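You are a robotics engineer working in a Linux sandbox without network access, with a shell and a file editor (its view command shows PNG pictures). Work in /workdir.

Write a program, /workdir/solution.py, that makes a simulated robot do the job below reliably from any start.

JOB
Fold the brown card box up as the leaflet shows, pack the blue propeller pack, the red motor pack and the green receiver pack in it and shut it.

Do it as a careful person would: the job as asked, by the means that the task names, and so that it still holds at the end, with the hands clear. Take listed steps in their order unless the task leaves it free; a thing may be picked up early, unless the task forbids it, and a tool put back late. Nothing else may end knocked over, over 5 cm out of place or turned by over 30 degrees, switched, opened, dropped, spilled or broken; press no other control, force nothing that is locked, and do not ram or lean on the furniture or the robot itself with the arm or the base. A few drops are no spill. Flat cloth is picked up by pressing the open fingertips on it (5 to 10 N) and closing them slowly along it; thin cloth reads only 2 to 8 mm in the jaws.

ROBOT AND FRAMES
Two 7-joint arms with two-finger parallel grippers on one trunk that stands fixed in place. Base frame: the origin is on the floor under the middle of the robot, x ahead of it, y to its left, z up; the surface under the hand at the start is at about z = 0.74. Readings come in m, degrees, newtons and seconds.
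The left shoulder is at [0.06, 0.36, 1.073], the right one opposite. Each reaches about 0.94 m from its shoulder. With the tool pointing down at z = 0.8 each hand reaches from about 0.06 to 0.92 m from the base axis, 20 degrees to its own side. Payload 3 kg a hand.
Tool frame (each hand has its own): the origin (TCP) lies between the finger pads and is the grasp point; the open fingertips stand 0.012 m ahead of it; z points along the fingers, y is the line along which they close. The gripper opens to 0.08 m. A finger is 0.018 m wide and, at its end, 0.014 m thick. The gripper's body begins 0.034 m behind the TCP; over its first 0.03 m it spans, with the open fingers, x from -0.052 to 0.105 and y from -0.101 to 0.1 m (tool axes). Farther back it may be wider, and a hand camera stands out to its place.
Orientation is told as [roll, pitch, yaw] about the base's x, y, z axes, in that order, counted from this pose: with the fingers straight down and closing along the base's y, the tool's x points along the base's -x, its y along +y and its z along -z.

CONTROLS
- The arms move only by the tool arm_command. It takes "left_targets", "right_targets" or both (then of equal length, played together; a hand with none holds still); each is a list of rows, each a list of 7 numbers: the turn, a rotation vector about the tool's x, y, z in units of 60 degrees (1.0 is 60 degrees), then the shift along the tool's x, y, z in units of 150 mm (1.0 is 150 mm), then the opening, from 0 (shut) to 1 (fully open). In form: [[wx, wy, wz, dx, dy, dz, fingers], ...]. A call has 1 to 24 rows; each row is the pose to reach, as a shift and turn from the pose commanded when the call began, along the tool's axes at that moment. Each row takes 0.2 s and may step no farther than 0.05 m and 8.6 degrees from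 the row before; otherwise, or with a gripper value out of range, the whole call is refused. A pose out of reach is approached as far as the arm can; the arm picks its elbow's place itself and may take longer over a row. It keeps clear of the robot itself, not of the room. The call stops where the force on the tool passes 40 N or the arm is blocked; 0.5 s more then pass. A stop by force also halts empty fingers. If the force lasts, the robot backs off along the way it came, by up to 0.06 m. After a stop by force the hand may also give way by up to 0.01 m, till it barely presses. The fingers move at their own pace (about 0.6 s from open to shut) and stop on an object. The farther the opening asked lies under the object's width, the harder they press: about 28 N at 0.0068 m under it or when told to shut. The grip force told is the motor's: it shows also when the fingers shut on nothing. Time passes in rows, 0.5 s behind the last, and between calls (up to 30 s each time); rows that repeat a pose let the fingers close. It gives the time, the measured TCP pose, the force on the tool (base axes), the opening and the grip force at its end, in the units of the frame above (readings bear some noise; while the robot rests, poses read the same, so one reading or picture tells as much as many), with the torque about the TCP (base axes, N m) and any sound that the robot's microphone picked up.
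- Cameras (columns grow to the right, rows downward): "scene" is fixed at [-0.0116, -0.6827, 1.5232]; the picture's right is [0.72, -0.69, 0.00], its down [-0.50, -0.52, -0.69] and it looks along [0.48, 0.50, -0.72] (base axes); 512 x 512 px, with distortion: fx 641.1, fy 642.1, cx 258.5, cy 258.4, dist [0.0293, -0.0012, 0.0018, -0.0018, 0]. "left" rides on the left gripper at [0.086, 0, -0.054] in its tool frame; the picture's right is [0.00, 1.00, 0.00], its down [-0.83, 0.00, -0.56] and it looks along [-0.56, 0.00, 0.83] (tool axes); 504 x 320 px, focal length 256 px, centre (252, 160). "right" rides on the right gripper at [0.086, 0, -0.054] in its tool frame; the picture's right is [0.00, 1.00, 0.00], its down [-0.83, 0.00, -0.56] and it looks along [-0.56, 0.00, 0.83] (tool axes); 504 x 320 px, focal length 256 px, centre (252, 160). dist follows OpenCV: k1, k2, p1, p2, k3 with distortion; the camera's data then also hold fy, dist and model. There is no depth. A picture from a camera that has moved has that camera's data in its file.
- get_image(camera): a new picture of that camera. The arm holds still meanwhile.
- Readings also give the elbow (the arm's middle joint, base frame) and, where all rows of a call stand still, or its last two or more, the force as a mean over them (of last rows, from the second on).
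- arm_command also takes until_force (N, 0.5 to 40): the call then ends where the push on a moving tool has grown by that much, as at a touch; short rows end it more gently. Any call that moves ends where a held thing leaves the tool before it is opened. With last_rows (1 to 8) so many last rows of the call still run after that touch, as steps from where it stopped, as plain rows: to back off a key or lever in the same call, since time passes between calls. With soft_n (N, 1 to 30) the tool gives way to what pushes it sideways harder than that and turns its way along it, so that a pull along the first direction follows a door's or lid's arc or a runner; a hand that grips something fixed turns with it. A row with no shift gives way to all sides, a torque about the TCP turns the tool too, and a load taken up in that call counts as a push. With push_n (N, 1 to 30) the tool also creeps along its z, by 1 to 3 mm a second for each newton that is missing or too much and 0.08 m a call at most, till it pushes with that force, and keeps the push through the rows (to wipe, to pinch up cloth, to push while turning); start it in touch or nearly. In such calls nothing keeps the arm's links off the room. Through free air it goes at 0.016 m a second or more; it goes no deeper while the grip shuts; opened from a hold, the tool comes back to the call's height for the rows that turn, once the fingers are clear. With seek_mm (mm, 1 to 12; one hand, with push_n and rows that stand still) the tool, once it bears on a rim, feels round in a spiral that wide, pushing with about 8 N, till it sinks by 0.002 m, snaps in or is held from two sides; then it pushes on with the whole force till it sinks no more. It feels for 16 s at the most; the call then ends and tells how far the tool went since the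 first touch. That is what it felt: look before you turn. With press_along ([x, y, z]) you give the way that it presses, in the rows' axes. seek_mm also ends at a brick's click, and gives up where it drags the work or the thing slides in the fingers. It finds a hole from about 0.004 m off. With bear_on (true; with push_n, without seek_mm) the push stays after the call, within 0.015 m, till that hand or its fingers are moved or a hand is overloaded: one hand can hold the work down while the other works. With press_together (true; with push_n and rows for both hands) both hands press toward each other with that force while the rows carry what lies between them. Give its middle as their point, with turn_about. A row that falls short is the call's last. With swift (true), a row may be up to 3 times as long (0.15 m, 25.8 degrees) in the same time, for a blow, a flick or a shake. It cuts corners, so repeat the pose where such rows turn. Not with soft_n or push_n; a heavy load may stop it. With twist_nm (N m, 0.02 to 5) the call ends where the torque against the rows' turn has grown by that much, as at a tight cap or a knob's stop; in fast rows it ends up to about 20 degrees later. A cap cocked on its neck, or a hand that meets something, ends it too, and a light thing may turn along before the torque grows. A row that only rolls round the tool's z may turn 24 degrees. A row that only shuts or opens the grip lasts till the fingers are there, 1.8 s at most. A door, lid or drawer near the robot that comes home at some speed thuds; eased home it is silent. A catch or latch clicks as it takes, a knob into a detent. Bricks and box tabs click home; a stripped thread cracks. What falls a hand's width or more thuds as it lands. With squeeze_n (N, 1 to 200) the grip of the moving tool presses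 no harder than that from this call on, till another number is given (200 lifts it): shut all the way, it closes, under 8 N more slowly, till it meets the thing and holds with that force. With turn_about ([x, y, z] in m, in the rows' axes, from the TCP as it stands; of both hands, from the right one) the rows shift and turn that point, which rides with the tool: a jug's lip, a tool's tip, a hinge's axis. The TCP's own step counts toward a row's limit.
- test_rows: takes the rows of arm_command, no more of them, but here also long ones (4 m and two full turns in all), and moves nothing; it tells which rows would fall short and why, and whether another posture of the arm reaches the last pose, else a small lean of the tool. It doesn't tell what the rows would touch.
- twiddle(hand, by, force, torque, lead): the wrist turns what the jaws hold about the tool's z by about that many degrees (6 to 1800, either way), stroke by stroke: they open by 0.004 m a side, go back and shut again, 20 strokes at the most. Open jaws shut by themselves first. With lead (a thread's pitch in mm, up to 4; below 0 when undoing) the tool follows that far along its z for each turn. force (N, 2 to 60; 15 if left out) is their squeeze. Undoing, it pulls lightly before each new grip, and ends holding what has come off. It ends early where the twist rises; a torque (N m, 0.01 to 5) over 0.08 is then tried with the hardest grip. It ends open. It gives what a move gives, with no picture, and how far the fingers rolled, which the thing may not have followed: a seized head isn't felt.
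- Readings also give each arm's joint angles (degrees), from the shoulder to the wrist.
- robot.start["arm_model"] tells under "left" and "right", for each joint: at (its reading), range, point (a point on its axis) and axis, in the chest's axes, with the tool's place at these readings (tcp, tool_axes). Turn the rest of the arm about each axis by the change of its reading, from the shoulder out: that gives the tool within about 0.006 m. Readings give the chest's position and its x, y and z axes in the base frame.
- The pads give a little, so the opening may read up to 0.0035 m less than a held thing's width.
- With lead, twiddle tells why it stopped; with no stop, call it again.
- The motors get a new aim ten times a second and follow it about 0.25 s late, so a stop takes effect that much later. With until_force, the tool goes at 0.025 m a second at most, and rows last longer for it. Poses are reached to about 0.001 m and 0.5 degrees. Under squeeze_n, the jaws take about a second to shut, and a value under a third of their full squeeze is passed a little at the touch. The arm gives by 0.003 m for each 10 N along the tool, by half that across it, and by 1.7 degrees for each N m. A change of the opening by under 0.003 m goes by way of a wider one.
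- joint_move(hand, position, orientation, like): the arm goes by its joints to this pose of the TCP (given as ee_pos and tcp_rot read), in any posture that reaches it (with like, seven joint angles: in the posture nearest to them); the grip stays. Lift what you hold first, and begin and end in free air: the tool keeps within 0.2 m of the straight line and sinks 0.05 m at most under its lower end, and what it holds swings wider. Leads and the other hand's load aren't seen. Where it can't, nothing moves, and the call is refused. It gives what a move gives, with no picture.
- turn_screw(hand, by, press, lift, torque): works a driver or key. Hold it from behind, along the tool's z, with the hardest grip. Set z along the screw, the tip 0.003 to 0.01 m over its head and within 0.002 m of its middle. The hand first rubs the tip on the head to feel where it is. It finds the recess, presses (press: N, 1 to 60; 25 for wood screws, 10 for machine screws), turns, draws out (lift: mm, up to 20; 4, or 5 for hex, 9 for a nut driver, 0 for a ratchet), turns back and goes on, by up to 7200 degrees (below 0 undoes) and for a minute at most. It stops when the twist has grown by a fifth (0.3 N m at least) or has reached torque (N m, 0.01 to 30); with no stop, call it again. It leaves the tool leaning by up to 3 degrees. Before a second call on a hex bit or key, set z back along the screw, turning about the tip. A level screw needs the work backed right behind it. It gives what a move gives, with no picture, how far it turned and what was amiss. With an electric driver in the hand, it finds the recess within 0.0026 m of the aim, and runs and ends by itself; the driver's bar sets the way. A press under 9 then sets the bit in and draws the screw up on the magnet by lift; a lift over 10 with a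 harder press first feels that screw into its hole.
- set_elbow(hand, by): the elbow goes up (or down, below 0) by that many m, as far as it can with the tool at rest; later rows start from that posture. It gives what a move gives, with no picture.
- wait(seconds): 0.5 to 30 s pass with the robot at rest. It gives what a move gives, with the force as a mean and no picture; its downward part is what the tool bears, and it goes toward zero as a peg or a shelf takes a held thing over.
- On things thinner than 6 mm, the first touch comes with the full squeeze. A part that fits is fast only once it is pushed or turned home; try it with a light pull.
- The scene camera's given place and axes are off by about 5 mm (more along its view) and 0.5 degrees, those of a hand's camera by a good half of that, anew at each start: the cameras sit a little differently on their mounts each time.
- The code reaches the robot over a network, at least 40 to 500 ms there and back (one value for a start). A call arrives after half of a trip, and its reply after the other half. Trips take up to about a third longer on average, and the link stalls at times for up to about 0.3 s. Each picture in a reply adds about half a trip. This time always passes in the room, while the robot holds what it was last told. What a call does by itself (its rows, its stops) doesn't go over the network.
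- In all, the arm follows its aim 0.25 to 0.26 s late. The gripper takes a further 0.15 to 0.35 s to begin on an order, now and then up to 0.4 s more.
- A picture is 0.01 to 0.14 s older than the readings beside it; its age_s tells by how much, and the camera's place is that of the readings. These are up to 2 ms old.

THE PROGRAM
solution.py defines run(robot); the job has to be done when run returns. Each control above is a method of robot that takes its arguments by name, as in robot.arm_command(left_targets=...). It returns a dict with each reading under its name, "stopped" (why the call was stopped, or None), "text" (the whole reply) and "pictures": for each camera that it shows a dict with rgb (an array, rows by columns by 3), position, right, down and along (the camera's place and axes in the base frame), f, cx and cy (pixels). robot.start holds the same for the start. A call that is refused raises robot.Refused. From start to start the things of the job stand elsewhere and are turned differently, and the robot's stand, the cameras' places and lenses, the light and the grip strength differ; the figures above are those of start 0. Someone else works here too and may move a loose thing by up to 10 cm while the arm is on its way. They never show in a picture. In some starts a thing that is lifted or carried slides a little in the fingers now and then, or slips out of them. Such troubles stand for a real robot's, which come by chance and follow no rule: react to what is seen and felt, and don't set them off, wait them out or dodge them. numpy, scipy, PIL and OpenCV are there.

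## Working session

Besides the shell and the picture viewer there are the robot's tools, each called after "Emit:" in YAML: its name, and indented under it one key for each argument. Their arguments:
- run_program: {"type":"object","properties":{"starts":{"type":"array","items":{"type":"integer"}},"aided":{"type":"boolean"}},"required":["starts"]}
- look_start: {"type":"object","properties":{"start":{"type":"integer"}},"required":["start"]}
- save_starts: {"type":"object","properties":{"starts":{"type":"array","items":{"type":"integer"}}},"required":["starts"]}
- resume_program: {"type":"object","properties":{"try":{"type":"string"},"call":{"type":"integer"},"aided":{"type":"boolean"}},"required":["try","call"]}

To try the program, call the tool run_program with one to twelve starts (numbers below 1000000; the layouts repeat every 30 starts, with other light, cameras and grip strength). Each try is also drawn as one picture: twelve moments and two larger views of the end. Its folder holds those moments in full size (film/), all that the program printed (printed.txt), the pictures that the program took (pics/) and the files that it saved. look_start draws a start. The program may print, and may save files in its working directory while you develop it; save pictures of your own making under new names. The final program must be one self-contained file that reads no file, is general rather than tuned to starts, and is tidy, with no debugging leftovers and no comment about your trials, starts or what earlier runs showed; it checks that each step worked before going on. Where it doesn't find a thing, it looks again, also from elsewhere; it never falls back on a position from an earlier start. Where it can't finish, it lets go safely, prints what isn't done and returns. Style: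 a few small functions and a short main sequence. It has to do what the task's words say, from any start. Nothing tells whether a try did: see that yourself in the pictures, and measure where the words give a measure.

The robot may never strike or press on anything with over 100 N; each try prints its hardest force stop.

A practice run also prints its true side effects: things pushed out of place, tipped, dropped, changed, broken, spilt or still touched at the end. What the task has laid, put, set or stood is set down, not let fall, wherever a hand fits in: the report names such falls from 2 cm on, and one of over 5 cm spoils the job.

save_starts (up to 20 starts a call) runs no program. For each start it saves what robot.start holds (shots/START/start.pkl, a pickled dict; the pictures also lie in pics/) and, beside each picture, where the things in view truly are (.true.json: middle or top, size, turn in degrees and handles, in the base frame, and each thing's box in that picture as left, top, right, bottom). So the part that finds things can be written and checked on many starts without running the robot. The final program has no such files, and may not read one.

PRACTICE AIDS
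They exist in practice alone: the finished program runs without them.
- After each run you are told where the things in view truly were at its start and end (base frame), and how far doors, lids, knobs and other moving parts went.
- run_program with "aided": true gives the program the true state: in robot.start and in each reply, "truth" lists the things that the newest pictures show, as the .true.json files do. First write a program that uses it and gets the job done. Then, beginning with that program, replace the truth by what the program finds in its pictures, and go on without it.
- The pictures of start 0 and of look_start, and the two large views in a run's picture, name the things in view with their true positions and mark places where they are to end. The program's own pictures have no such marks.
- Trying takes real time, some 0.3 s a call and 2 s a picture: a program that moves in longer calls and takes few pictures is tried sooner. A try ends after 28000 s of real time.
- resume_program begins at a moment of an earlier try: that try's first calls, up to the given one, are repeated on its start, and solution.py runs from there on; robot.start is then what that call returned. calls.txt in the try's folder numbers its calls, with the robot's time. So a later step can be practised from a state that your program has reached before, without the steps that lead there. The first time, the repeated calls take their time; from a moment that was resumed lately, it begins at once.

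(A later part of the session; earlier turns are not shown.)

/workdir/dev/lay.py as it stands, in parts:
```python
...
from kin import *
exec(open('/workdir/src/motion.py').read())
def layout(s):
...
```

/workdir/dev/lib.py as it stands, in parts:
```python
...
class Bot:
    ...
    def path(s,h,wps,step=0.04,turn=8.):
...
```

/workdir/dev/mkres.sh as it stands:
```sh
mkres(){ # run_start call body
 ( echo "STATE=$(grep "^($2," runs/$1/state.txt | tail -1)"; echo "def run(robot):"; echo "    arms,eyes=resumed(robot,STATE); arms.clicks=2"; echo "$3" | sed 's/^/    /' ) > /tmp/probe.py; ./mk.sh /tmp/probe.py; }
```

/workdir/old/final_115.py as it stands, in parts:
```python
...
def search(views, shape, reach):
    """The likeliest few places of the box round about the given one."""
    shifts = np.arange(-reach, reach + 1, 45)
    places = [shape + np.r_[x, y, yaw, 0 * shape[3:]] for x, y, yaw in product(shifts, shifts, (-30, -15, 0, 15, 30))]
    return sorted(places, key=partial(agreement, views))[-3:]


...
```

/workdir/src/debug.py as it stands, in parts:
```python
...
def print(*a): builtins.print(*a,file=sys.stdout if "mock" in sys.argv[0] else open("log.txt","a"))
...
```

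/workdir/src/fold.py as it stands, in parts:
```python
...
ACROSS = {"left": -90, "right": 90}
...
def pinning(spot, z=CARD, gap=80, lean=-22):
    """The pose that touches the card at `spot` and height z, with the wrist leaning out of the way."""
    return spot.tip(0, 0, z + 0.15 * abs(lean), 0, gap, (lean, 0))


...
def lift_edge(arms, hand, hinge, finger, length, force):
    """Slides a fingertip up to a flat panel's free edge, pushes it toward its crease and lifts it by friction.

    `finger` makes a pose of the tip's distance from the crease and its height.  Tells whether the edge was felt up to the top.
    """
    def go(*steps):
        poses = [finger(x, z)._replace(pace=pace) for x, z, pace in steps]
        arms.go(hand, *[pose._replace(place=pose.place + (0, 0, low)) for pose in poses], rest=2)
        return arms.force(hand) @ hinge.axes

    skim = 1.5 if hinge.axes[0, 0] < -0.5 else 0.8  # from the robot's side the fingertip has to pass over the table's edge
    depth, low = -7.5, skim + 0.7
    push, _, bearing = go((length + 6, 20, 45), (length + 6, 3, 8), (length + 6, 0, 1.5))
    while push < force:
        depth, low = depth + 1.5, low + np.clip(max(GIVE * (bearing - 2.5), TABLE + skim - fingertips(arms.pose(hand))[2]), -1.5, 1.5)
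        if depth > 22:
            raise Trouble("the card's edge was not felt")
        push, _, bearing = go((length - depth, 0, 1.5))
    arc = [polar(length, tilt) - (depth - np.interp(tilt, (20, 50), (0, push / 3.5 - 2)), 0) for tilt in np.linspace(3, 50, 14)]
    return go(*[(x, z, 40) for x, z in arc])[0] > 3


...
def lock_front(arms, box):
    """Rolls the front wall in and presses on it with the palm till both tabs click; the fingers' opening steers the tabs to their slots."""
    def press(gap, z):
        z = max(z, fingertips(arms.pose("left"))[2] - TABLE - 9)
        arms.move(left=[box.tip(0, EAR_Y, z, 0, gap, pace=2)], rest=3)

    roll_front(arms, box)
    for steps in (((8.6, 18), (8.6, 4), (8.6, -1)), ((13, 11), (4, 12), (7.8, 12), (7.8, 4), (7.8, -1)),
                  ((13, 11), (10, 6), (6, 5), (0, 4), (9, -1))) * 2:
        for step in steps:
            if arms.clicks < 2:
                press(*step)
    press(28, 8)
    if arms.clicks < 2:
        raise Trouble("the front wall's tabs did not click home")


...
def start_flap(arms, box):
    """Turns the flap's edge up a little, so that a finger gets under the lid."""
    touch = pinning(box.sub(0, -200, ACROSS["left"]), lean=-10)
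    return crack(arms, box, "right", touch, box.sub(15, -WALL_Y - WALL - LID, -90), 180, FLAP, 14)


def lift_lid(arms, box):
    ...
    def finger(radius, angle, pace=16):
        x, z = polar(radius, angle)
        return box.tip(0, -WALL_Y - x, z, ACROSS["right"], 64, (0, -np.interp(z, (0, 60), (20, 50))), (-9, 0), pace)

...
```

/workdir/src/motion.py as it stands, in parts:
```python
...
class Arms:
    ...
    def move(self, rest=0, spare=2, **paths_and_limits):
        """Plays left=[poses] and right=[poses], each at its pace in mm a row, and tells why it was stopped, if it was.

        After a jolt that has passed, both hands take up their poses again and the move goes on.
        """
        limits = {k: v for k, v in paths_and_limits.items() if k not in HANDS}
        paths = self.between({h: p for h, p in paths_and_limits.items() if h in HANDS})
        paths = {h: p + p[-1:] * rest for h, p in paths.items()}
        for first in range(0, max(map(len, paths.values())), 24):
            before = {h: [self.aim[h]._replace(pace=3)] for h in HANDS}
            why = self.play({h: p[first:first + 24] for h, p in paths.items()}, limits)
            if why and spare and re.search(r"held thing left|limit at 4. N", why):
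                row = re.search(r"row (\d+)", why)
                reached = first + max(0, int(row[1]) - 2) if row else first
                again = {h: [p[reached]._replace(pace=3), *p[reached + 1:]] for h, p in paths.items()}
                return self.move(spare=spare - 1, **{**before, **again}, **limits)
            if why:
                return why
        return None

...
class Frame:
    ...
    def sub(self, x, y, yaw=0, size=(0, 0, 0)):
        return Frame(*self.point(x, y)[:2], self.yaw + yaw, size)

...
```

```bash
cd /workdir; cat > /tmp/q.py <<'E'
import glob,re
o=[]
for f in sorted(glob.glob('runs/1[123][0-9]_start*/log.txt')):
    L=open(f).read().split('\n')
    k=[i for i,l in enumerate(L) if ' raise_front:' in l]
    if not k: continue
    i=k[0]
    le=[j for j in range(i-6,i) if 'lift_edge' in L[j]]
    if len(le)<2: continue
    a,b=L[le[-2]],L[le[-1]]
    g=lambda l,n:(re.search(r' '+n+r'=(-?\d+)',l) or [0,'0'])[1]
    P=lambda l:re.search(r'L\[([^\]]*)\] g\S+ F\[([^\]]*)\]',l)
    pa,pb=P(a),P(b)
    o.append((int(pa[2].split()[1]),f"{f.split('/')[1].replace('_start',':')} P{pa[2].split()[1]} y{pa[1].split()[1]}>{pb[1].split()[1]} P{pb[2].split()[1]} {g(b,'FW')}/{g(b,'wt')}/{g(b,'iw')} end {g(L[k[-1]],'wt')}/{g(L[k[-1]],'iw')}"))
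for _,s in o:
    if s[:2]!='11' or s[:3]in('114','116'): print(s,end=' | ')
E
python3 /tmp/q.py; ls old; diff <(sed -n '/^def lift_edge/,/^def crack_across/p;/^def raise_front/,/^def on_ears/p' old/final_115.py 2>/dev/null) <(sed -n '/^def lift_edge/,/^def crack_across/p;/^def raise_front/,/^def on_ears/p' src/fold.py) | cut -c1-170 | head -30
```

```text
114:112 P11 y202.2>177.7 P4 8/34/15 end 16/3 | 114:117 P9 y202.4>179. P4 0/39/16 end 24/4 | 114:122 P9 y202.3>178.1 P5 1/40/17 end 21/5 | 114:141 P10 y202.>177.1 P5 0/37/21 end 17/8 | 114:63 P10 y202.>178.1 P4 7/33/16 end 15/4 | 114:69 P8 y201.6>178.3 P4 1/40/16 end 20/4 | 114:72 P9 y202.4>178.2 P4 9/33/14 end 16/3 | 114:74 P10 y202.4>178.3 P4 7/35/13 end 18/1 | 114:79 P8 y202.2>177.9 P4 1/41/15 end 20/3 | 114:90 P9 y202.2>178.5 P4 6/35/14 end 21/1 | 114:96 P13 y201.3>178. P4 8/33/13 end 19/1 | 114:97 P13 y202.>177.9 P3 8/33/15 end 16/3 | 116:215 P8 y201.6>178. P4 1/40/16 end 18/4 | 116:217 P9 y201.8>177.2 P3 9/31/16 end 17/5 | 116:220 P12 y202.3>178. P4 8/32/16 end 17/4 | 116:245 P9 y202.2>177.5 P4 8/35/13 end 18/1 | 116:250 P10 y202.1>178. P4 8/33/14 end 17/3 | 125:282 P8 y202.1>178.5 P5 0/39/17 end 20/5 | 125:283 P12 y202.4>178.4 P4 8/32/14 end 18/3 | 125:284 P10 y201.8>178.9 P4 8/33/13 end 17/1 | 125:285 P8 y201.8>178. P4 8/32/15 end 17/3 | 125:286 P9 y202.1>178.6 P4 8/33/14 end 17/3 | 125:287 P9 y202.>176.6 P5 6/37/15 end 18/3 | 125:288 P12 y201.7>175.7 P1 0/0/15 end 4/19 | 125:289 P10 y201.6>176.9 P4 8/34/14 end 18/3 | 125:290 P10 y203.3>178.1 P4 7/32/17 end 16/5 | 125:291 P12 y202.3>176.3 P0 0/12/1 end 18/4 | 125:292 P8 y202.5>178.4 P5 0/40/17 end 18/5 | 125:293 P9 y202.2>178. P4 1/39/18 end 18/6 | 129:270 P11 y202.2>179.1 P4 10/31/14 end 18/1 | 129:271 P11 y201.3>178.2 P4 8/33/14 end 18/1 | 129:272 P9 y201.7>177.1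 P3 9/32/16 end 17/4 | 129:273 P12 y201.8>176.7 P4 8/32/18 end 16/6 | 129:274 P10 y201.5>177.7 P4 9/32/15 end 16/3 | 129:275 P9 y202.1>177.3 P4 7/36/14 end 17/3 | 129:276 P12 y202.4>177. P0 0/3/10 end 8/16 | 129:277 P12 y201.8>177.3 P4 9/31/15 end 15/4 | 129:279 P8 y201.8>178.9 P4 2/39/16 end 17/4 | 129:280 P9 y202.2>177.2 P1 0/11/3 end 20/6 | 129:281 P10 y202.3>179. P4 7/34/14 end 16/3 | 137:264 P12 y201.3>177.8 P4 8/31/16 end 16/4 | 137:265 P10 y203.3>179.7 P4 8/33/15 end 17/3 | 137:266 P9 y201.9>178.2 P4 8/34/13 end 18/1 | 137:267 P9 y201.7>178.1 P4 9/33/13 end 18/1 | 137:268 P10 y202.1>177.2 P4 0/42/16 end 19/4 | 137:270 P12 y202.>177.4 P0 0/0/13 end 4/25 | 137:271 P11 y201.5>176.9 P4 8/34/15 end 18/3 | 137:275 P11 y201.8>178.1 P4 1/41/15 end 26/3 | 137:276 P11 y202.5>178.7 P4 8/34/14 end 17/3 | 137:277 P11 y202.1>177.7 P4 8/34/14 end 16/3 | 137:278 P8 y201.8>178.2 P4 8/34/14 end 18/3 | 137:280 P13 y202.1>178.2 P4 1/20/38 end 8/18 | final_115.py
final_125.py
final_137.py
main_v2.py
src_102
src_103
src_105
src_110
src_112
src_114
src_115
src_125
src_129
src_137
src_v1
11c11,12
<     depth, low = -7.5, 1.5
---
>     skim = 1.5 if hinge.axes[0, 0] < -0.5 else 0.8  # from the robot's side the fingertip has to pass over the table's edge
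>     depth, low = -7.5, skim + 0.7
14c15
<         depth, low = depth + 1.5, low + np.clip(max(GIVE * (bearing - 2.5), TABLE + 0.8 - fingertips(arms.pose(hand))[2]), -1.5, 1.5)
---
>         depth, low = depth + 1.5, low + np.clip(max(GIVE * (bearing - 2.5), TABLE + skim - fingertips(arms.pose(hand))[2]), -1.5, 1.5)
```

```bash
cd /workdir; python3 - <<'E'
import sys; sys.path.insert(0,'dev'); from ed import sub
sub('src/fold.py',[('(depth - np.interp(tilt, (20, 50), (0, push / 3.5 - 2)), 0)','(depth - (push - np.interp(tilt, (20, 50), (force + 1, 7))) / 3.5, 0)')])
E
. dev/mkres.sh; mkres 137_start270 154 "arms.clicks=0; box=eyes.box
def press(gap, z, d=9):
    z = max(z, fingertips(arms.pose('left'))[2] - TABLE - d)
    arms.move(left=[box.tip(0, EAR_Y, z, 0, gap, pace=2)], rest=3)
roll_front(arms,box)
for s in ((8.6,18),(8.6,4),(8.6,-1),(8.6,-5,13),(13,-5,13),(10,-5,13),(6,-5,13),(0,-5,13),(12,-5,13),(12,12),(8.6,12),(8.6,4),(8.6,-5,13)):
    if arms.clicks<2: print(s); press(*s)"
```

```text
built
```

Emit:
resume_program:
  try: "137_start270"
  call: 154
  aided: true

```text
start 270: the program ran to its end; ended at 390 s after 14 calls; force stops 3, the hardest at 40 N; side effects: spares box roll is still touched; picture: runs/138_start270/film.png
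truly, at the start (base frame, m): brown card box middle [0.48, -0.162, 0.741], turned -178.0 degrees; blue propeller pack middle [0.34, 0.184, 0.749], turned -122.0 degrees; brown card box inside top [0.48, -0.164, 0.743], turned -178.0 degrees; red motor pack middle [0.422, 0.145, 0.75], turned 77.0 degrees; green receiver pack middle [0.606, 0.152, 0.748], turned 20.0 degrees; label carton middle [0.733, -0.225, 1.249], turned -94.0 degrees; lens carton middle [0.733, -0.141, 1.247], turned -89.0 degrees; lamp strip carton middle [0.733, -0.317, 1.262], turned -87.0 degrees; box leaflet middle [0.699, -0.17, 0.873], turned -90.0 degrees; brown card box back wall middle [0.484, -0.275, 0.741], turned to -0.0 degrees (shut 90.0, open 0.0); brown card box left back ear middle [0.581, -0.271, 0.741], turned to 0.0 degrees (shut 90.0, open 0.0); brown card box left side middle [0.577, -0.159, 0.741], turned to -0.0 degrees (shut 90.0, open 0.0); brown card box right back ear middle [0.387, -0.278, 0.741], turned to 0.0 degrees (shut 90.0, open 0.0); brown card box lid middle [0.488, -0.382, 0.741], turned to 0.0 degrees (shut 90.0, open 0.0); brown card box right side middle [0.382, -0.166, 0.741], turned to -0.0 degrees (shut 90.0, open 0.0); brown card box left lid wing middle [0.574, -0.382, 0.741], turned to 0.0 degrees (shut 90.0, open 0.0)
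truly, at the end (base frame, m): brown card box middle [0.416, -0.153, 0.742], turned 180.0 degrees; blue propeller pack middle [0.34, 0.184, 0.749], turned -122.0 degrees; brown card box inside top [0.416, -0.155, 0.744], turned 180.0 degrees; red motor pack middle [0.422, 0.145, 0.75], turned 77.0 degrees; green receiver pack middle [0.606, 0.152, 0.748], turned 20.0 degrees; brown card box front wall middle [0.416, -0.066, 0.767], turned to 89.7 degrees (shut 90.0, open 0.0); brown card box inner wall middle [0.416, -0.073, 0.768], turned to 98.1 degrees (shut 90.0, open 0.0); brown card box wall top middle [0.416, -0.07, 0.793], turned to 81.0 degrees (shut 90.0, open 0.0); brown card box left front ear middle [0.459, -0.07, 0.768], turned to 89.6 degrees (shut 90.0, open 0.0); brown card box right back ear middle [0.372, -0.237, 0.769], turned to 88.9 degrees (shut 90.0, open 0.0); brown card box left back ear middle [0.459, -0.237, 0.769], turned to 89.3 degrees (shut 90.0, open 0.0); brown card box back wall middle [0.415, -0.266, 0.743], turned to -0.7 degrees (shut 90.0, open 0.0); brown card box right side middle [0.344, -0.153, 0.768], turned to 88.8 degrees (shut 90.0, open 0.0); brown card box left side middle [0.488, -0.154, 0.768], turned to 88.8 degrees (shut 90.0, open 0.0); brown card box lid middle [0.414, -0.373, 0.742], turned to -0.0 degrees (shut 90.0, open 0.0); brown card box right lid wing middle [0.328, -0.375, 0.742], turned to 0.5 degrees (shut 90.0, open 0.0)
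truly, parts that move: brown card box back wall turns from 90 (shut) to 0 (open) degrees: -0 at the start, -1.2 to 1.5 on the way, -0.7 at the end; brown card box left back ear turns from 90 (shut) to 0 (open) degrees: 0 at the start, 0 to 165.9 on the way, 89.3 at the end; brown card box left side turns from 90 (shut) to 0 (open) degrees: -0 at the start, -0 to 129.6 on the way, 88.8 at the end; brown card box right back ear turns from 90 (shut) to 0 (open) degrees: 0 at the start, 0 to 166.2 on the way, 88.9 at the end; brown card box lid turns from 90 (shut) to 0 (open) degrees: 0 at the start, -0.4 to 0.4 on the way, -0 at the end; brown card box right side turns from 90 (shut) to 0 (open) degrees: -0 at the start, -0 to 127.8 on the way, 88.8 at the end; brown card box left lid wing turns from 90 (shut) to 0 (open) degrees: 0 at the start, 0 to 0.3 on the way, 0.3 at the end; brown card box inner wall turns from 90 (shut) to 0 (open) degrees: 0 at the start, 0 to 129.3 on the way, 98.1 at the end
```

```bash
cd /workdir; cat > dev/l.sh <<'E'
sed -E 's/; the commanded.*//; s/\(the readings.*//; s/\[.stopped in row/stop/; s/the force on the tool passed its//; s/ (fs|ns)=[0-9]+//g' /workdir/runs/$1_*/log.txt | cut -c1-${2:-150}
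E
bash dev/l.sh 138 | tail -n +5
```

```text
[5] roll_front:424 L[-0.9 71.1 13.3] g36.2/2 F[-1  0  6] rF[ 1  0 17] b[0 0 0]-0 iw=126 wt=13 FW=87 
[6] roll_front:425 L[-0.2 84.1 17.6] g14.2/18 F[0 3 0] R[ -0.7 -83.6  46.7] g26.0/0 F[ 0 -1  4] b[0 4 2]-0 t2 iw=129 wt=41 FW=91 bw=2 
[7] roll_front:427 R[  0.3 -84.2  70.2] g26.6/0 F[0 0 0] b[0 0 6]-0 iw=122 wt=56 FW=91 bw=-1 
(8.6, 18)
[8] press:1382 L[-0.4 83.5 16.9] g9.0/25 F[ 0  0 -1] b[0 0 4]-0 iw=121 wt=58 FW=91 bw=-1 
(8.6, 4)
[9] press:1382 L[-0.2 82.3 12.9] g9.1/25 F[-2  3 13] b[ 0 -1  0]-0 iw=121 wt=59 FW=90 
(8.6, -1)
[10] press:1382 L[-0.1 82.2 12.8] g9.1/25 F[-4  8 23] b[ 0 -1  0]-0 iw=120 wt=60 FW=90 
(8.6, -5, 13)
[11] press:1382 L[ 0.1 82.1 12.6] g9.1/25 F[-4  7 29] b[ 0 -1  0]-0 iw=119 wt=60 FW=90 
(13, -5, 13)
[12] press:1382 L[ 1.  79.3 11. ] g13.5/1 F[-1 -1  2] b[ 1 -2  0]-0 iw=116 wt=58 FW=90 stop 1 (left hand):  limit at 40 N 
[13] press:1382 lF[0 0 3] b[ 1 -2  0]-0 iw=116 wt=56 FW=90 
[14] press:1382 L[ 1.5 80.1  8.4] g12.4/0 F[-2 -1 21] R[ -1.  -84.   70.3] g26.6/0 F[0 0 0] b[ 3 -2  0]1 iw=98 wt=81 FW=90 ['heard: click, click']
```

```bash
cd /workdir; python3 - <<'E'
import sys; sys.path.insert(0,'dev'); from ed import sub
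sub('src/fold.py',[('TABLE - 9)','TABLE - 11)'),
('''    for steps in (((8.6, 18), (8.6, 4), (8.6, -1)), ((13, 11), (4, 12), (7.8, 12), (7.8, 4), (7.8, -1)),
                  ((13, 11), (10, 6), (6, 5), (0, 4), (9, -1))) * 2:''',
'''    for steps in (((8.6, 18), (8.6, 4), (8.6, -1)), ((8.6, 9), (13, 11), (13, 2), (13, -4), (13, -4)),
                  ((13, 11), (4, 12), (7.8, 12), (7.8, 4), (7.8, -1)), ((13, 11), (10, 6), (6, 5), (0, 4), (9, -1))) * 2:''')])
E
. dev/mkres.sh; mkres 137_start270 154 "arms.clicks=0; lock_front(arms,eyes.box)"; grep -B3 hold_sides runs/125_start288/log.txt | grep -o "^SEE.[0-9]*"; grep -B3 hold_sides runs/125_start286/log.txt | grep -o "^SEE.[0-9]*"; sed -n 160,172p runs/137_start280/log.txt | cut -c1-230; grep -E "^\[(19[5-9]|20[0-6])\]" runs/137_start280/log.txt | sed -E 's/ (fs|FW|ns|wt|iw)=-?[0-9]+//g'| cut -c1-200 | tail -6
```

```text
built
SEE[191
SEE[209
[177] travel:215 L[ 17.  101.5 169.3] g80.1/0 F[0 0 0] R[  22.7 -190.   169.5] g79.9/0 F[0 0 0] b[ -2 108   0]1 fs=89 FW=90 ns=89 iw=100 wt=79 
SEE[179] box True 0.92 [353.8  14.8   0.3] err [ 0.3 -1.3  0.1] B[135 100] R[187  62] G[220 127]
[180] travel:215 L[  -2.2 -115.7   85.7] g80.1/0 F[0 1 0] R[  14.5 -358.7   90.7] g0.0/17 F[0 0 0] b[ 0  1 -1]-0 fs=89 ns=89 iw=100 wt=79 
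[181] travel:215 L[   0.9 -200.7   94.1] g80.1/0 F[0 0 0] R[  14.6 -358.7   90.7] g0.0/18 F[0 0 0] b[ 0  1 -1]-0 fs=89 ns=89 wt=79 
[182] pin:249 L[   0.9 -198.7    4.3] g80.1/0 F[-5  4 17] b[ 0  1 -1]-0 fs=89 ns=89 iw=100 
[183] pin:253 L[   0.9 -198.6    4.2] g80.1/0 F[-4  6 23] b[0 1 0]-0 fs=89 ns=89 iw=100 
[184] pin:253 L[   0.9 -198.7    4.2] g80.1/0 F[-3  8 28] b[0 1 0]-0 fs=89 ns=89 iw=100 
[185] lift_edge:302 lF[2 0 4] R[  13.5 -357.9    3.6] g0.0/17 F[-1 -1  2] b[1 1 0]-0 fs=89 ns=89 iw=100 ['the left wrist leant on something, up to 12 N', 'stopped in row 6 (left hand): the force on the tool passed its limit at 40 
[186] lift_edge:302 lF[0 1 3] b[1 1 0]-0 fs=89 ns=89 iw=100 
[187] lift_edge:302 L[   2.4 -198.     4.8] g80.0/0 F[0 0 0] R[  13.5 -358.2    3.8] g0.0/18 F[-1  0  0] b[ 1  1 -1]-0 fs=89 ns=89 iw=100 ['stopped in row 2 (left hand): the arm was blocked (hand on something outside); the command
[188] lift_edge:302 b[ 1  1 -1]-0 fs=89 ns=89 iw=100 
While trying to turn up the flap's edge: a move was stopped: stopped in row 2 (left hand): the arm was blocked (hand on something outside); the commanded pose is now the measured one
[189] let_go:1224 L[   2.4 -198.1    4.8] g80.0/0 F[0 0 0] b[ 1  1 -1]-0 fs=89 ns=89 iw=100 
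[201] lift_edge:302 L[   0.7 -200.1    4.2] g80.0/0 F[-5 10 30] R[  14.8 -358.6    2.8] g0.0/0 F[0 1 0] b[0 1 0]-0 
[202] lift_edge:307 lF[-4 10 31] R[  14.7 -358.8    1.6] g0.0/0 F[0 0 0] b[0 1 0]-0 
[203] lift_edge:307 lF[-4  9 31] R[  14.9 -357.     1.3] g0.0/0 F[0 0 0] b[0 1 0]-0 
[204] lift_edge:307 lF[-4  9 30] R[  14.7 -355.8    0.6] g0.0/0 F[ 0 -1  1] b[0 1 0]-0 
[205] lift_edge:307 lF[-4  9 30] R[  14.7 -354.1    0.6] g0.0/0 F[-1 -2  2] b[0 0 0]-0 
[206] lift_edge:307 lF[-4  9 31] R[  15.  -353.2    0.6] g0.0/0 F[-1 -2  3] b[0 0 0]-0 
```

Emit:
resume_program:
  try: "137_start270"
  call: 154
  aided: true

```text
start 270: the program crashed; ended at 371 s after 6 calls; force stops 1, the hardest at 54 N; side effects: spares box front is still touched; spares box inner is still touched; spares box right back ear is still touched; spares box left back ear is still touched; picture: runs/139_start270/film.png
truly, at the start (base frame, m): brown card box middle [0.48, -0.162, 0.741], turned -178.0 degrees; blue propeller pack middle [0.34, 0.184, 0.749], turned -122.0 degrees; brown card box inside top [0.48, -0.164, 0.743], turned -178.0 degrees; red motor pack middle [0.422, 0.145, 0.75], turned 77.0 degrees; green receiver pack middle [0.606, 0.152, 0.748], turned 20.0 degrees; label carton middle [0.733, -0.225, 1.249], turned -94.0 degrees; lens carton middle [0.733, -0.141, 1.247], turned -89.0 degrees; lamp strip carton middle [0.733, -0.317, 1.262], turned -87.0 degrees; box leaflet middle [0.699, -0.17, 0.873], turned -90.0 degrees; brown card box back wall middle [0.484, -0.275, 0.741], turned to -0.0 degrees (shut 90.0, open 0.0); brown card box left back ear middle [0.581, -0.271, 0.741], turned to 0.0 degrees (shut 90.0, open 0.0); brown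 card box left side middle [0.577, -0.159, 0.741], turned to -0.0 degrees (shut 90.0, open 0.0); brown card box right back ear middle [0.387, -0.278, 0.741], turned to 0.0 degrees (shut 90.0, open 0.0); brown card box lid middle [0.488, -0.382, 0.741], turned to 0.0 degrees (shut 90.0, open 0.0); brown card box right side middle [0.382, -0.166, 0.741], turned to -0.0 degrees (shut 90.0, open 0.0); brown card box left lid wing middle [0.574, -0.382, 0.741], turned to 0.0 degrees (shut 90.0, open 0.0)
truly, at the end (base frame, m): brown card box middle [0.414, -0.152, 0.742], turned 179.0 degrees; blue propeller pack middle [0.34, 0.184, 0.749], turned -122.0 degrees; brown card box inside top [0.414, -0.153, 0.743], turned 179.0 degrees; red motor pack middle [0.422, 0.145, 0.75], turned 77.0 degrees; green receiver pack middle [0.606, 0.152, 0.748], turned 20.0 degrees; brown card box inner wall middle [0.415, -0.086, 0.784], turned to 118.2 degrees (shut 90.0, open 0.0); brown card box wall top middle [0.415, -0.066, 0.797], turned to 11.1 degrees (shut 90.0, open 0.0); brown card box front wall middle [0.415, -0.065, 0.768], turned to 90.0 degrees (shut 90.0, open 0.0); brown card box right front ear middle [0.374, -0.068, 0.767], turned to 89.6 degrees (shut 90.0, open 0.0); brown card box left front ear middle [0.457, -0.069, 0.767], turned to 89.6 degrees (shut 90.0, open 0.0); brown card box left back ear middle [0.455, -0.235, 0.766], turned to 92.0 degrees (shut 90.0, open 0.0); brown card box right back ear middle [0.37, -0.234, 0.766], turned to 90.7 degrees (shut 90.0, open 0.0); brown card box back wall middle [0.412, -0.264, 0.742], turned to 0.3 degrees (shut 90.0, open 0.0); brown card box right side middle [0.343, -0.151, 0.767], turned to 91.1 degrees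 (shut 90.0, open 0.0); brown card box left side middle [0.485, -0.153, 0.767], turned to 91.6 degrees (shut 90.0, open 0.0); brown card box lid middle [0.41, -0.371, 0.742], turned to -0.1 degrees (shut 90.0, open 0.0)
truly, parts that move: brown card box back wall turns from 90 (shut) to 0 (open) degrees: -0 at the start, -0 to 0.7 on the way, 0.3 at the end; brown card box left back ear turns from 90 (shut) to 0 (open) degrees: 0 at the start, 0 to 92.3 on the way, 92 at the end; brown card box left side turns from 90 (shut) to 0 (open) degrees: -0 at the start, -0 to 92 on the way, 91.6 at the end; brown card box right back ear turns from 90 (shut) to 0 (open) degrees: 0 at the start, 0 to 90.9 on the way, 90.7 at the end; brown card box lid turns from 90 (shut) to 0 (open) degrees: 0 at the start, -0.4 to 0 on the way, -0.1 at the end; brown card box right side turns from 90 (shut) to 0 (open) degrees: -0 at the start, -0 to 92 on the way, 91.1 at the end; brown card box left lid wing turns from 90 (shut) to 0 (open) degrees: 0 at the start, 0 to 0.3 on the way, 0.3 at the end; brown card box inner wall turns from 90 (shut) to 0 (open) degrees: 25.3 at the start, 25.3 to 120.3 on the way, 118.2 at the end
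Traceback (most recent call last):
  File "solution.py", line 1379, in run
    arms.clicks=0; lock_front(arms,eyes.box)
                   ~~~~~~~~~~^^^^^^^^^^^^^^^
  File "solution.py", line 436, in lock_front
    roll_front(arms, box)
    ~~~~~~~~~~^^^^^^^^^^^
  File "solution.py", line 424, in roll_front
    arms.go("left", *closing((41.5, 95, 48), (45, 93, 41), (50, 91, 35), (54, 90, 28), (54, 90, 20), (54, 90, 12)), rest=2)
    ~~~~~~~^^^^^^^^^^^^^^^^^^^^^^^^^^^^^^^^^^^^^^^^^^^^^^^^^^^^^^^^^^^^^^^^^^^^^^^^^^^^^^^^^^^^^^^^^^^^^^^^^^^^^^^^^^^^^^^^
  File "solution.py", line 125, in go
    self.both(**{hand: poses}, **options)
    ~~~~~~~~~^^^^^^^^^^^^^^^^^^^^^^^^^^^^
  File "solution.py", line 122, in both
    raise Trouble(f"a move was stopped: {why}")
<run_path>.Trouble: a move was stopped: stopped in row 13 (left hand): the force on the tool passed its limit at 54 N (the readings are from after the stop); the commanded pose is now the measured one
```

```bash
cd /workdir; bash dev/l.sh 139 | tail -n +7
```

```text
(no output)
```

```bash
cd /workdir; python3 - <<'E'
import sys; sys.path.insert(0,'dev'); from ed import sub
sub('src/fold.py',[('(54, 90, 20), (54, 90, 12))','(54, 90, 20), (54, 90, 16), (54, 90, 13))'),
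('pinning(box.sub(0, -200, ACROSS["left"]), lean=-10)','pinning(box.sub(15, -200, ACROSS["left"]), lean=-10)'),
('(0, 60), (20, 50))), (-9, 0)','(0, 60), (18, 50))), (-9, 0)')])
sub('src/motion.py',[('spare=2','spare=3'),('limit at 4. N','limit at [45]. N')])
E
sed -n 130,150p runs/137_start275/log.txt | sed -E 's/; the commanded.*//; s/\(the readings.*//; s/\[.stopped in row/stop/; s/the force on the tool passed its//;  s/ (fs|ns)=[0-9]+//g' | cut -c1-180;  . dev/mkres.sh; mkres 137_start270 154 "arms.clicks=0; work(arms,eyes,LOCK)"
```

```text
[145] roll_front:422 L[  0.1 130.   90. ] g59.4/0 F[-1  0  0] rF[ 0  1 17] b[ 0 -1  0]1 iw=6 wt=36 FW=73 
[146] roll_front:423 L[-0.7 68.7 56.5] g59.5/0 F[1 0 2] rF[ 0  0 16] b[ 0 -1  0]1 iw=19 wt=71 FW=90 
[147] roll_front:424 L[ 0.4 71.6 12.9] g36.1/1 F[ 1 -1  2] rF[-1  0 19] b[ 0 -1  0]1 iw=50 wt=98 FW=89 
[148] roll_front:425 L[-0.7 84.1 17.3] g10.2/15 F[-1  1  0] R[ -0.2 -84.3  48.1] g28.7/0 F[0 1 4] b[-1  2  4]1 t2 bw=2 iw=109 wt=70 FW=90 stop 12 (right hand):  limit at 40 N 
[149] roll_front:425 rF[0 0 3] b[0 1 4]-0 t2 bw=2 iw=109 wt=71 FW=90 
[150] roll_front:425 L[-0.8 83.1 18.9] g9.4/13 F[-1  1  1] R[  0.2 -84.5  48.4] g29.8/0 F[-1  0  4] b[-1 -1  0]1 fbe=93 iw=104 wt=76 FW=90 stop 2 (left hand): the held thing left t
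[151] roll_front:425 b[-1 -1  0]1 fbe=94 iw=104 wt=76 FW=90 
[152] roll_front:425 L[ 0.1 83.3 19.2] g9.4/12 F[1 0 0] R[  0.1 -84.3  47.9] g26.8/0 F[0 1 1] b[ 0 -1  0]-0 fbe=93 iw=102 wt=78 FW=90 stop 2 (left hand): the held thing left the to
[153] roll_front:425 b[0 0 0]-0 fbe=93 iw=102 wt=78 FW=90 
While trying to lock the front wall: a move was stopped: stopped in row 2 (left hand): the held thing left the tool
[154] let_go:1224 L[ 0.  83.4 19.3] g23.0/0 F[0 0 0] b[0 0 0]-0 fbe=93 iw=101 wt=78 FW=90 
[155] let_go:1224 R[  0.6 -84.   49.6] g39.4/0 F[0 0 7] b[ 0 -1  0]-0 fbe=97 nbe=93 iw=101 wt=78 FW=90 
[156] travel:215 L[ 21.  100.6 170.1] g79.8/0 F[ 0  1 -1] R[  28.2 -189.4  170.8] g80.0/0 F[ 0 -1  0] b[-1 -1  0]-0 iw=101 wt=78 FW=90 
SEE[158] box True 0.97 [ 413.4 -144.2   -1.8] err [0.4 0.5 0.1] FW92/90 wt85/78 iw95/101 fs89/88 ns90 B[-30 271] R[131 238] G[156 320]
[159] travel:215 L[  0.3 234.7 109.2] g59.8/0 F[0 0 0] R[  1.8 -83.  110. ] g80.0/0 F[ 1  0 -1] b[ 0 -1 -1]-0 iw=101 wt=78 FW=90 
[160] hold_sides:396 R[ -1.7 -86.1  44.4] g24.1/0 F[-5  0 19] b[ 2 -1 -1]1 iw=100 wt=79 FW=90 
[161] roll_front:419 L[-0.5 65.7 49.5] g54.3/0 F[ 1  1 -1] rF[-5 -1 19] b[ 2 -1 -1]1 iw=100 wt=79 FW=90 
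[162] roll_front:424 L[-0.4 72.3 12.1] g35.9/0 F[0 0 0] rF[-3  0 18] b[ 2 -1 -1]1 iw=100 wt=79 FW=90 
[163] roll_front:425 L[-0.7 83.9 19. ] g9.7/14 F[0 0 0] R[ -0.6 -86.1  46.9] g27.3/0 F[1 0 4] b[1 0 0]-0 iw=100 wt=80 FW=90 ['heard: click, click']
[164] roll_front:427 R[ -1.6 -85.2  70.2] g28.1/0 F[ 0 -1  0] b[1 0 0]-0 iw=100 wt=80 FW=90 
[165] press:434 L[ 0.3 83.4  9.5] g28.5/0 F[0 0 0] b[1 0 0]-0 iw=99 wt=80 FW=90 
built
```

Emit:
resume_program:
  try: "137_start270"
  call: 154
  aided: true

```text
start 270: the program crashed; ended at 561 s after 99 calls; force stops 0; side effects: none; picture: runs/140_start270/film.png
truly, at the start (base frame, m): brown card box middle [0.48, -0.162, 0.741], turned -178.0 degrees; blue propeller pack middle [0.34, 0.184, 0.749], turned -122.0 degrees; brown card box inside top [0.48, -0.164, 0.743], turned -178.0 degrees; red motor pack middle [0.422, 0.145, 0.75], turned 77.0 degrees; green receiver pack middle [0.606, 0.152, 0.748], turned 20.0 degrees; label carton middle [0.733, -0.225, 1.249], turned -94.0 degrees; lens carton middle [0.733, -0.141, 1.247], turned -89.0 degrees; lamp strip carton middle [0.733, -0.317, 1.262], turned -87.0 degrees; box leaflet middle [0.699, -0.17, 0.873], turned -90.0 degrees; brown card box back wall middle [0.484, -0.275, 0.741], turned to -0.0 degrees (shut 90.0, open 0.0); brown card box left back ear middle [0.581, -0.271, 0.741], turned to 0.0 degrees (shut 90.0, open 0.0); brown card box left side middle [0.577, -0.159, 0.741], turned to -0.0 degrees (shut 90.0, open 0.0); brown card box right back ear middle [0.387, -0.278, 0.741], turned to 0.0 degrees (shut 90.0, open 0.0); brown card box lid middle [0.488, -0.382, 0.741], turned to 0.0 degrees (shut 90.0, open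 0.0); brown card box right side middle [0.382, -0.166, 0.741], turned to -0.0 degrees (shut 90.0, open 0.0); brown card box left lid wing middle [0.574, -0.382, 0.741], turned to 0.0 degrees (shut 90.0, open 0.0)
truly, at the end (base frame, m): brown card box middle [0.42, -0.173, 0.742], turned 179.0 degrees; blue propeller pack middle [0.34, 0.184, 0.749], turned -122.0 degrees; brown card box inside top [0.42, -0.174, 0.743], turned 179.0 degrees; red motor pack middle [0.422, 0.145, 0.75], turned 77.0 degrees; green receiver pack middle [0.606, 0.152, 0.748], turned 20.0 degrees; brown card box inner wall middle [0.423, -0.069, 0.804], turned to 84.3 degrees (shut 90.0, open 0.0); brown card box wall top middle [0.423, -0.052, 0.784], turned to 0.3 degrees (shut 90.0, open 0.0); brown card box left front ear middle [0.478, -0.09, 0.777], turned to 88.1 degrees (shut 90.0, open 0.0); brown card box front wall middle [0.423, -0.07, 0.762], turned to 51.8 degrees (shut 90.0, open 0.0); brown card box right front ear middle [0.367, -0.088, 0.777], turned to 89.4 degrees (shut 90.0, open 0.0); brown card box left back ear middle [0.474, -0.258, 0.776], turned to 87.8 degrees (shut 90.0, open 0.0); brown card box lid middle [0.415, -0.392, 0.741], turned to 0.0 degrees (shut 90.0, open 0.0); brown card box right back ear middle [0.36, -0.263, 0.776], turned to 72.2 degrees (shut 90.0, open 0.0); brown card box back wall middle [0.417, -0.285, 0.742], turned to -0.0 degrees (shut 90.0, open 0.0); brown card box left lid wing middle [0.501, -0.398, 0.742], turned to 0.3 degrees (shut 90.0, open 0.0); brown card box left side middle [0.502, -0.175, 0.765], turned to 65.9 degrees (shut 90.0, open 0.0)
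truly, parts that move: brown card box back wall turns from 90 (shut) to 0 (open) degrees: -0 at the start, -2 to 1.2 on the way, -0 at the end; brown card box left back ear turns from 90 (shut) to 0 (open) degrees: 0 at the start, 0 to 95.3 on the way, 87.8 at the end; brown card box left side turns from 90 (shut) to 0 (open) degrees: -0 at the start, -0 to 92 on the way, 65.9 at the end; brown card box right back ear turns from 90 (shut) to 0 (open) degrees: 0 at the start, 0 to 90.3 on the way, 72.2 at the end; brown card box lid turns from 90 (shut) to 0 (open) degrees: 0 at the start, -1.6 to 0.3 on the way, 0 at the end; brown card box right side turns from 90 (shut) to 0 (open) degrees: -0 at the start, -0 to 92 on the way, 86.7 at the end; brown card box left lid wing turns from 90 (shut) to 0 (open) degrees: 0 at the start, 0 to 0.3 on the way, 0.3 at the end; brown card box inner wall turns from 90 (shut) to 0 (open) degrees: 25.3 at the start, 25.3 to 143.4 on the way, 84.3 at the end
Traceback (most recent call last):
  File "solution.py", line 1379, in run
    arms.clicks=0; work(arms,eyes,LOCK)
                   ~~~~^^^^^^^^^^^^^^^^
  File "solution.py", line 1256, in work
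    raise Trouble(f"could not {step.name}")
<run_path>.Trouble: could not lock the front wall
```

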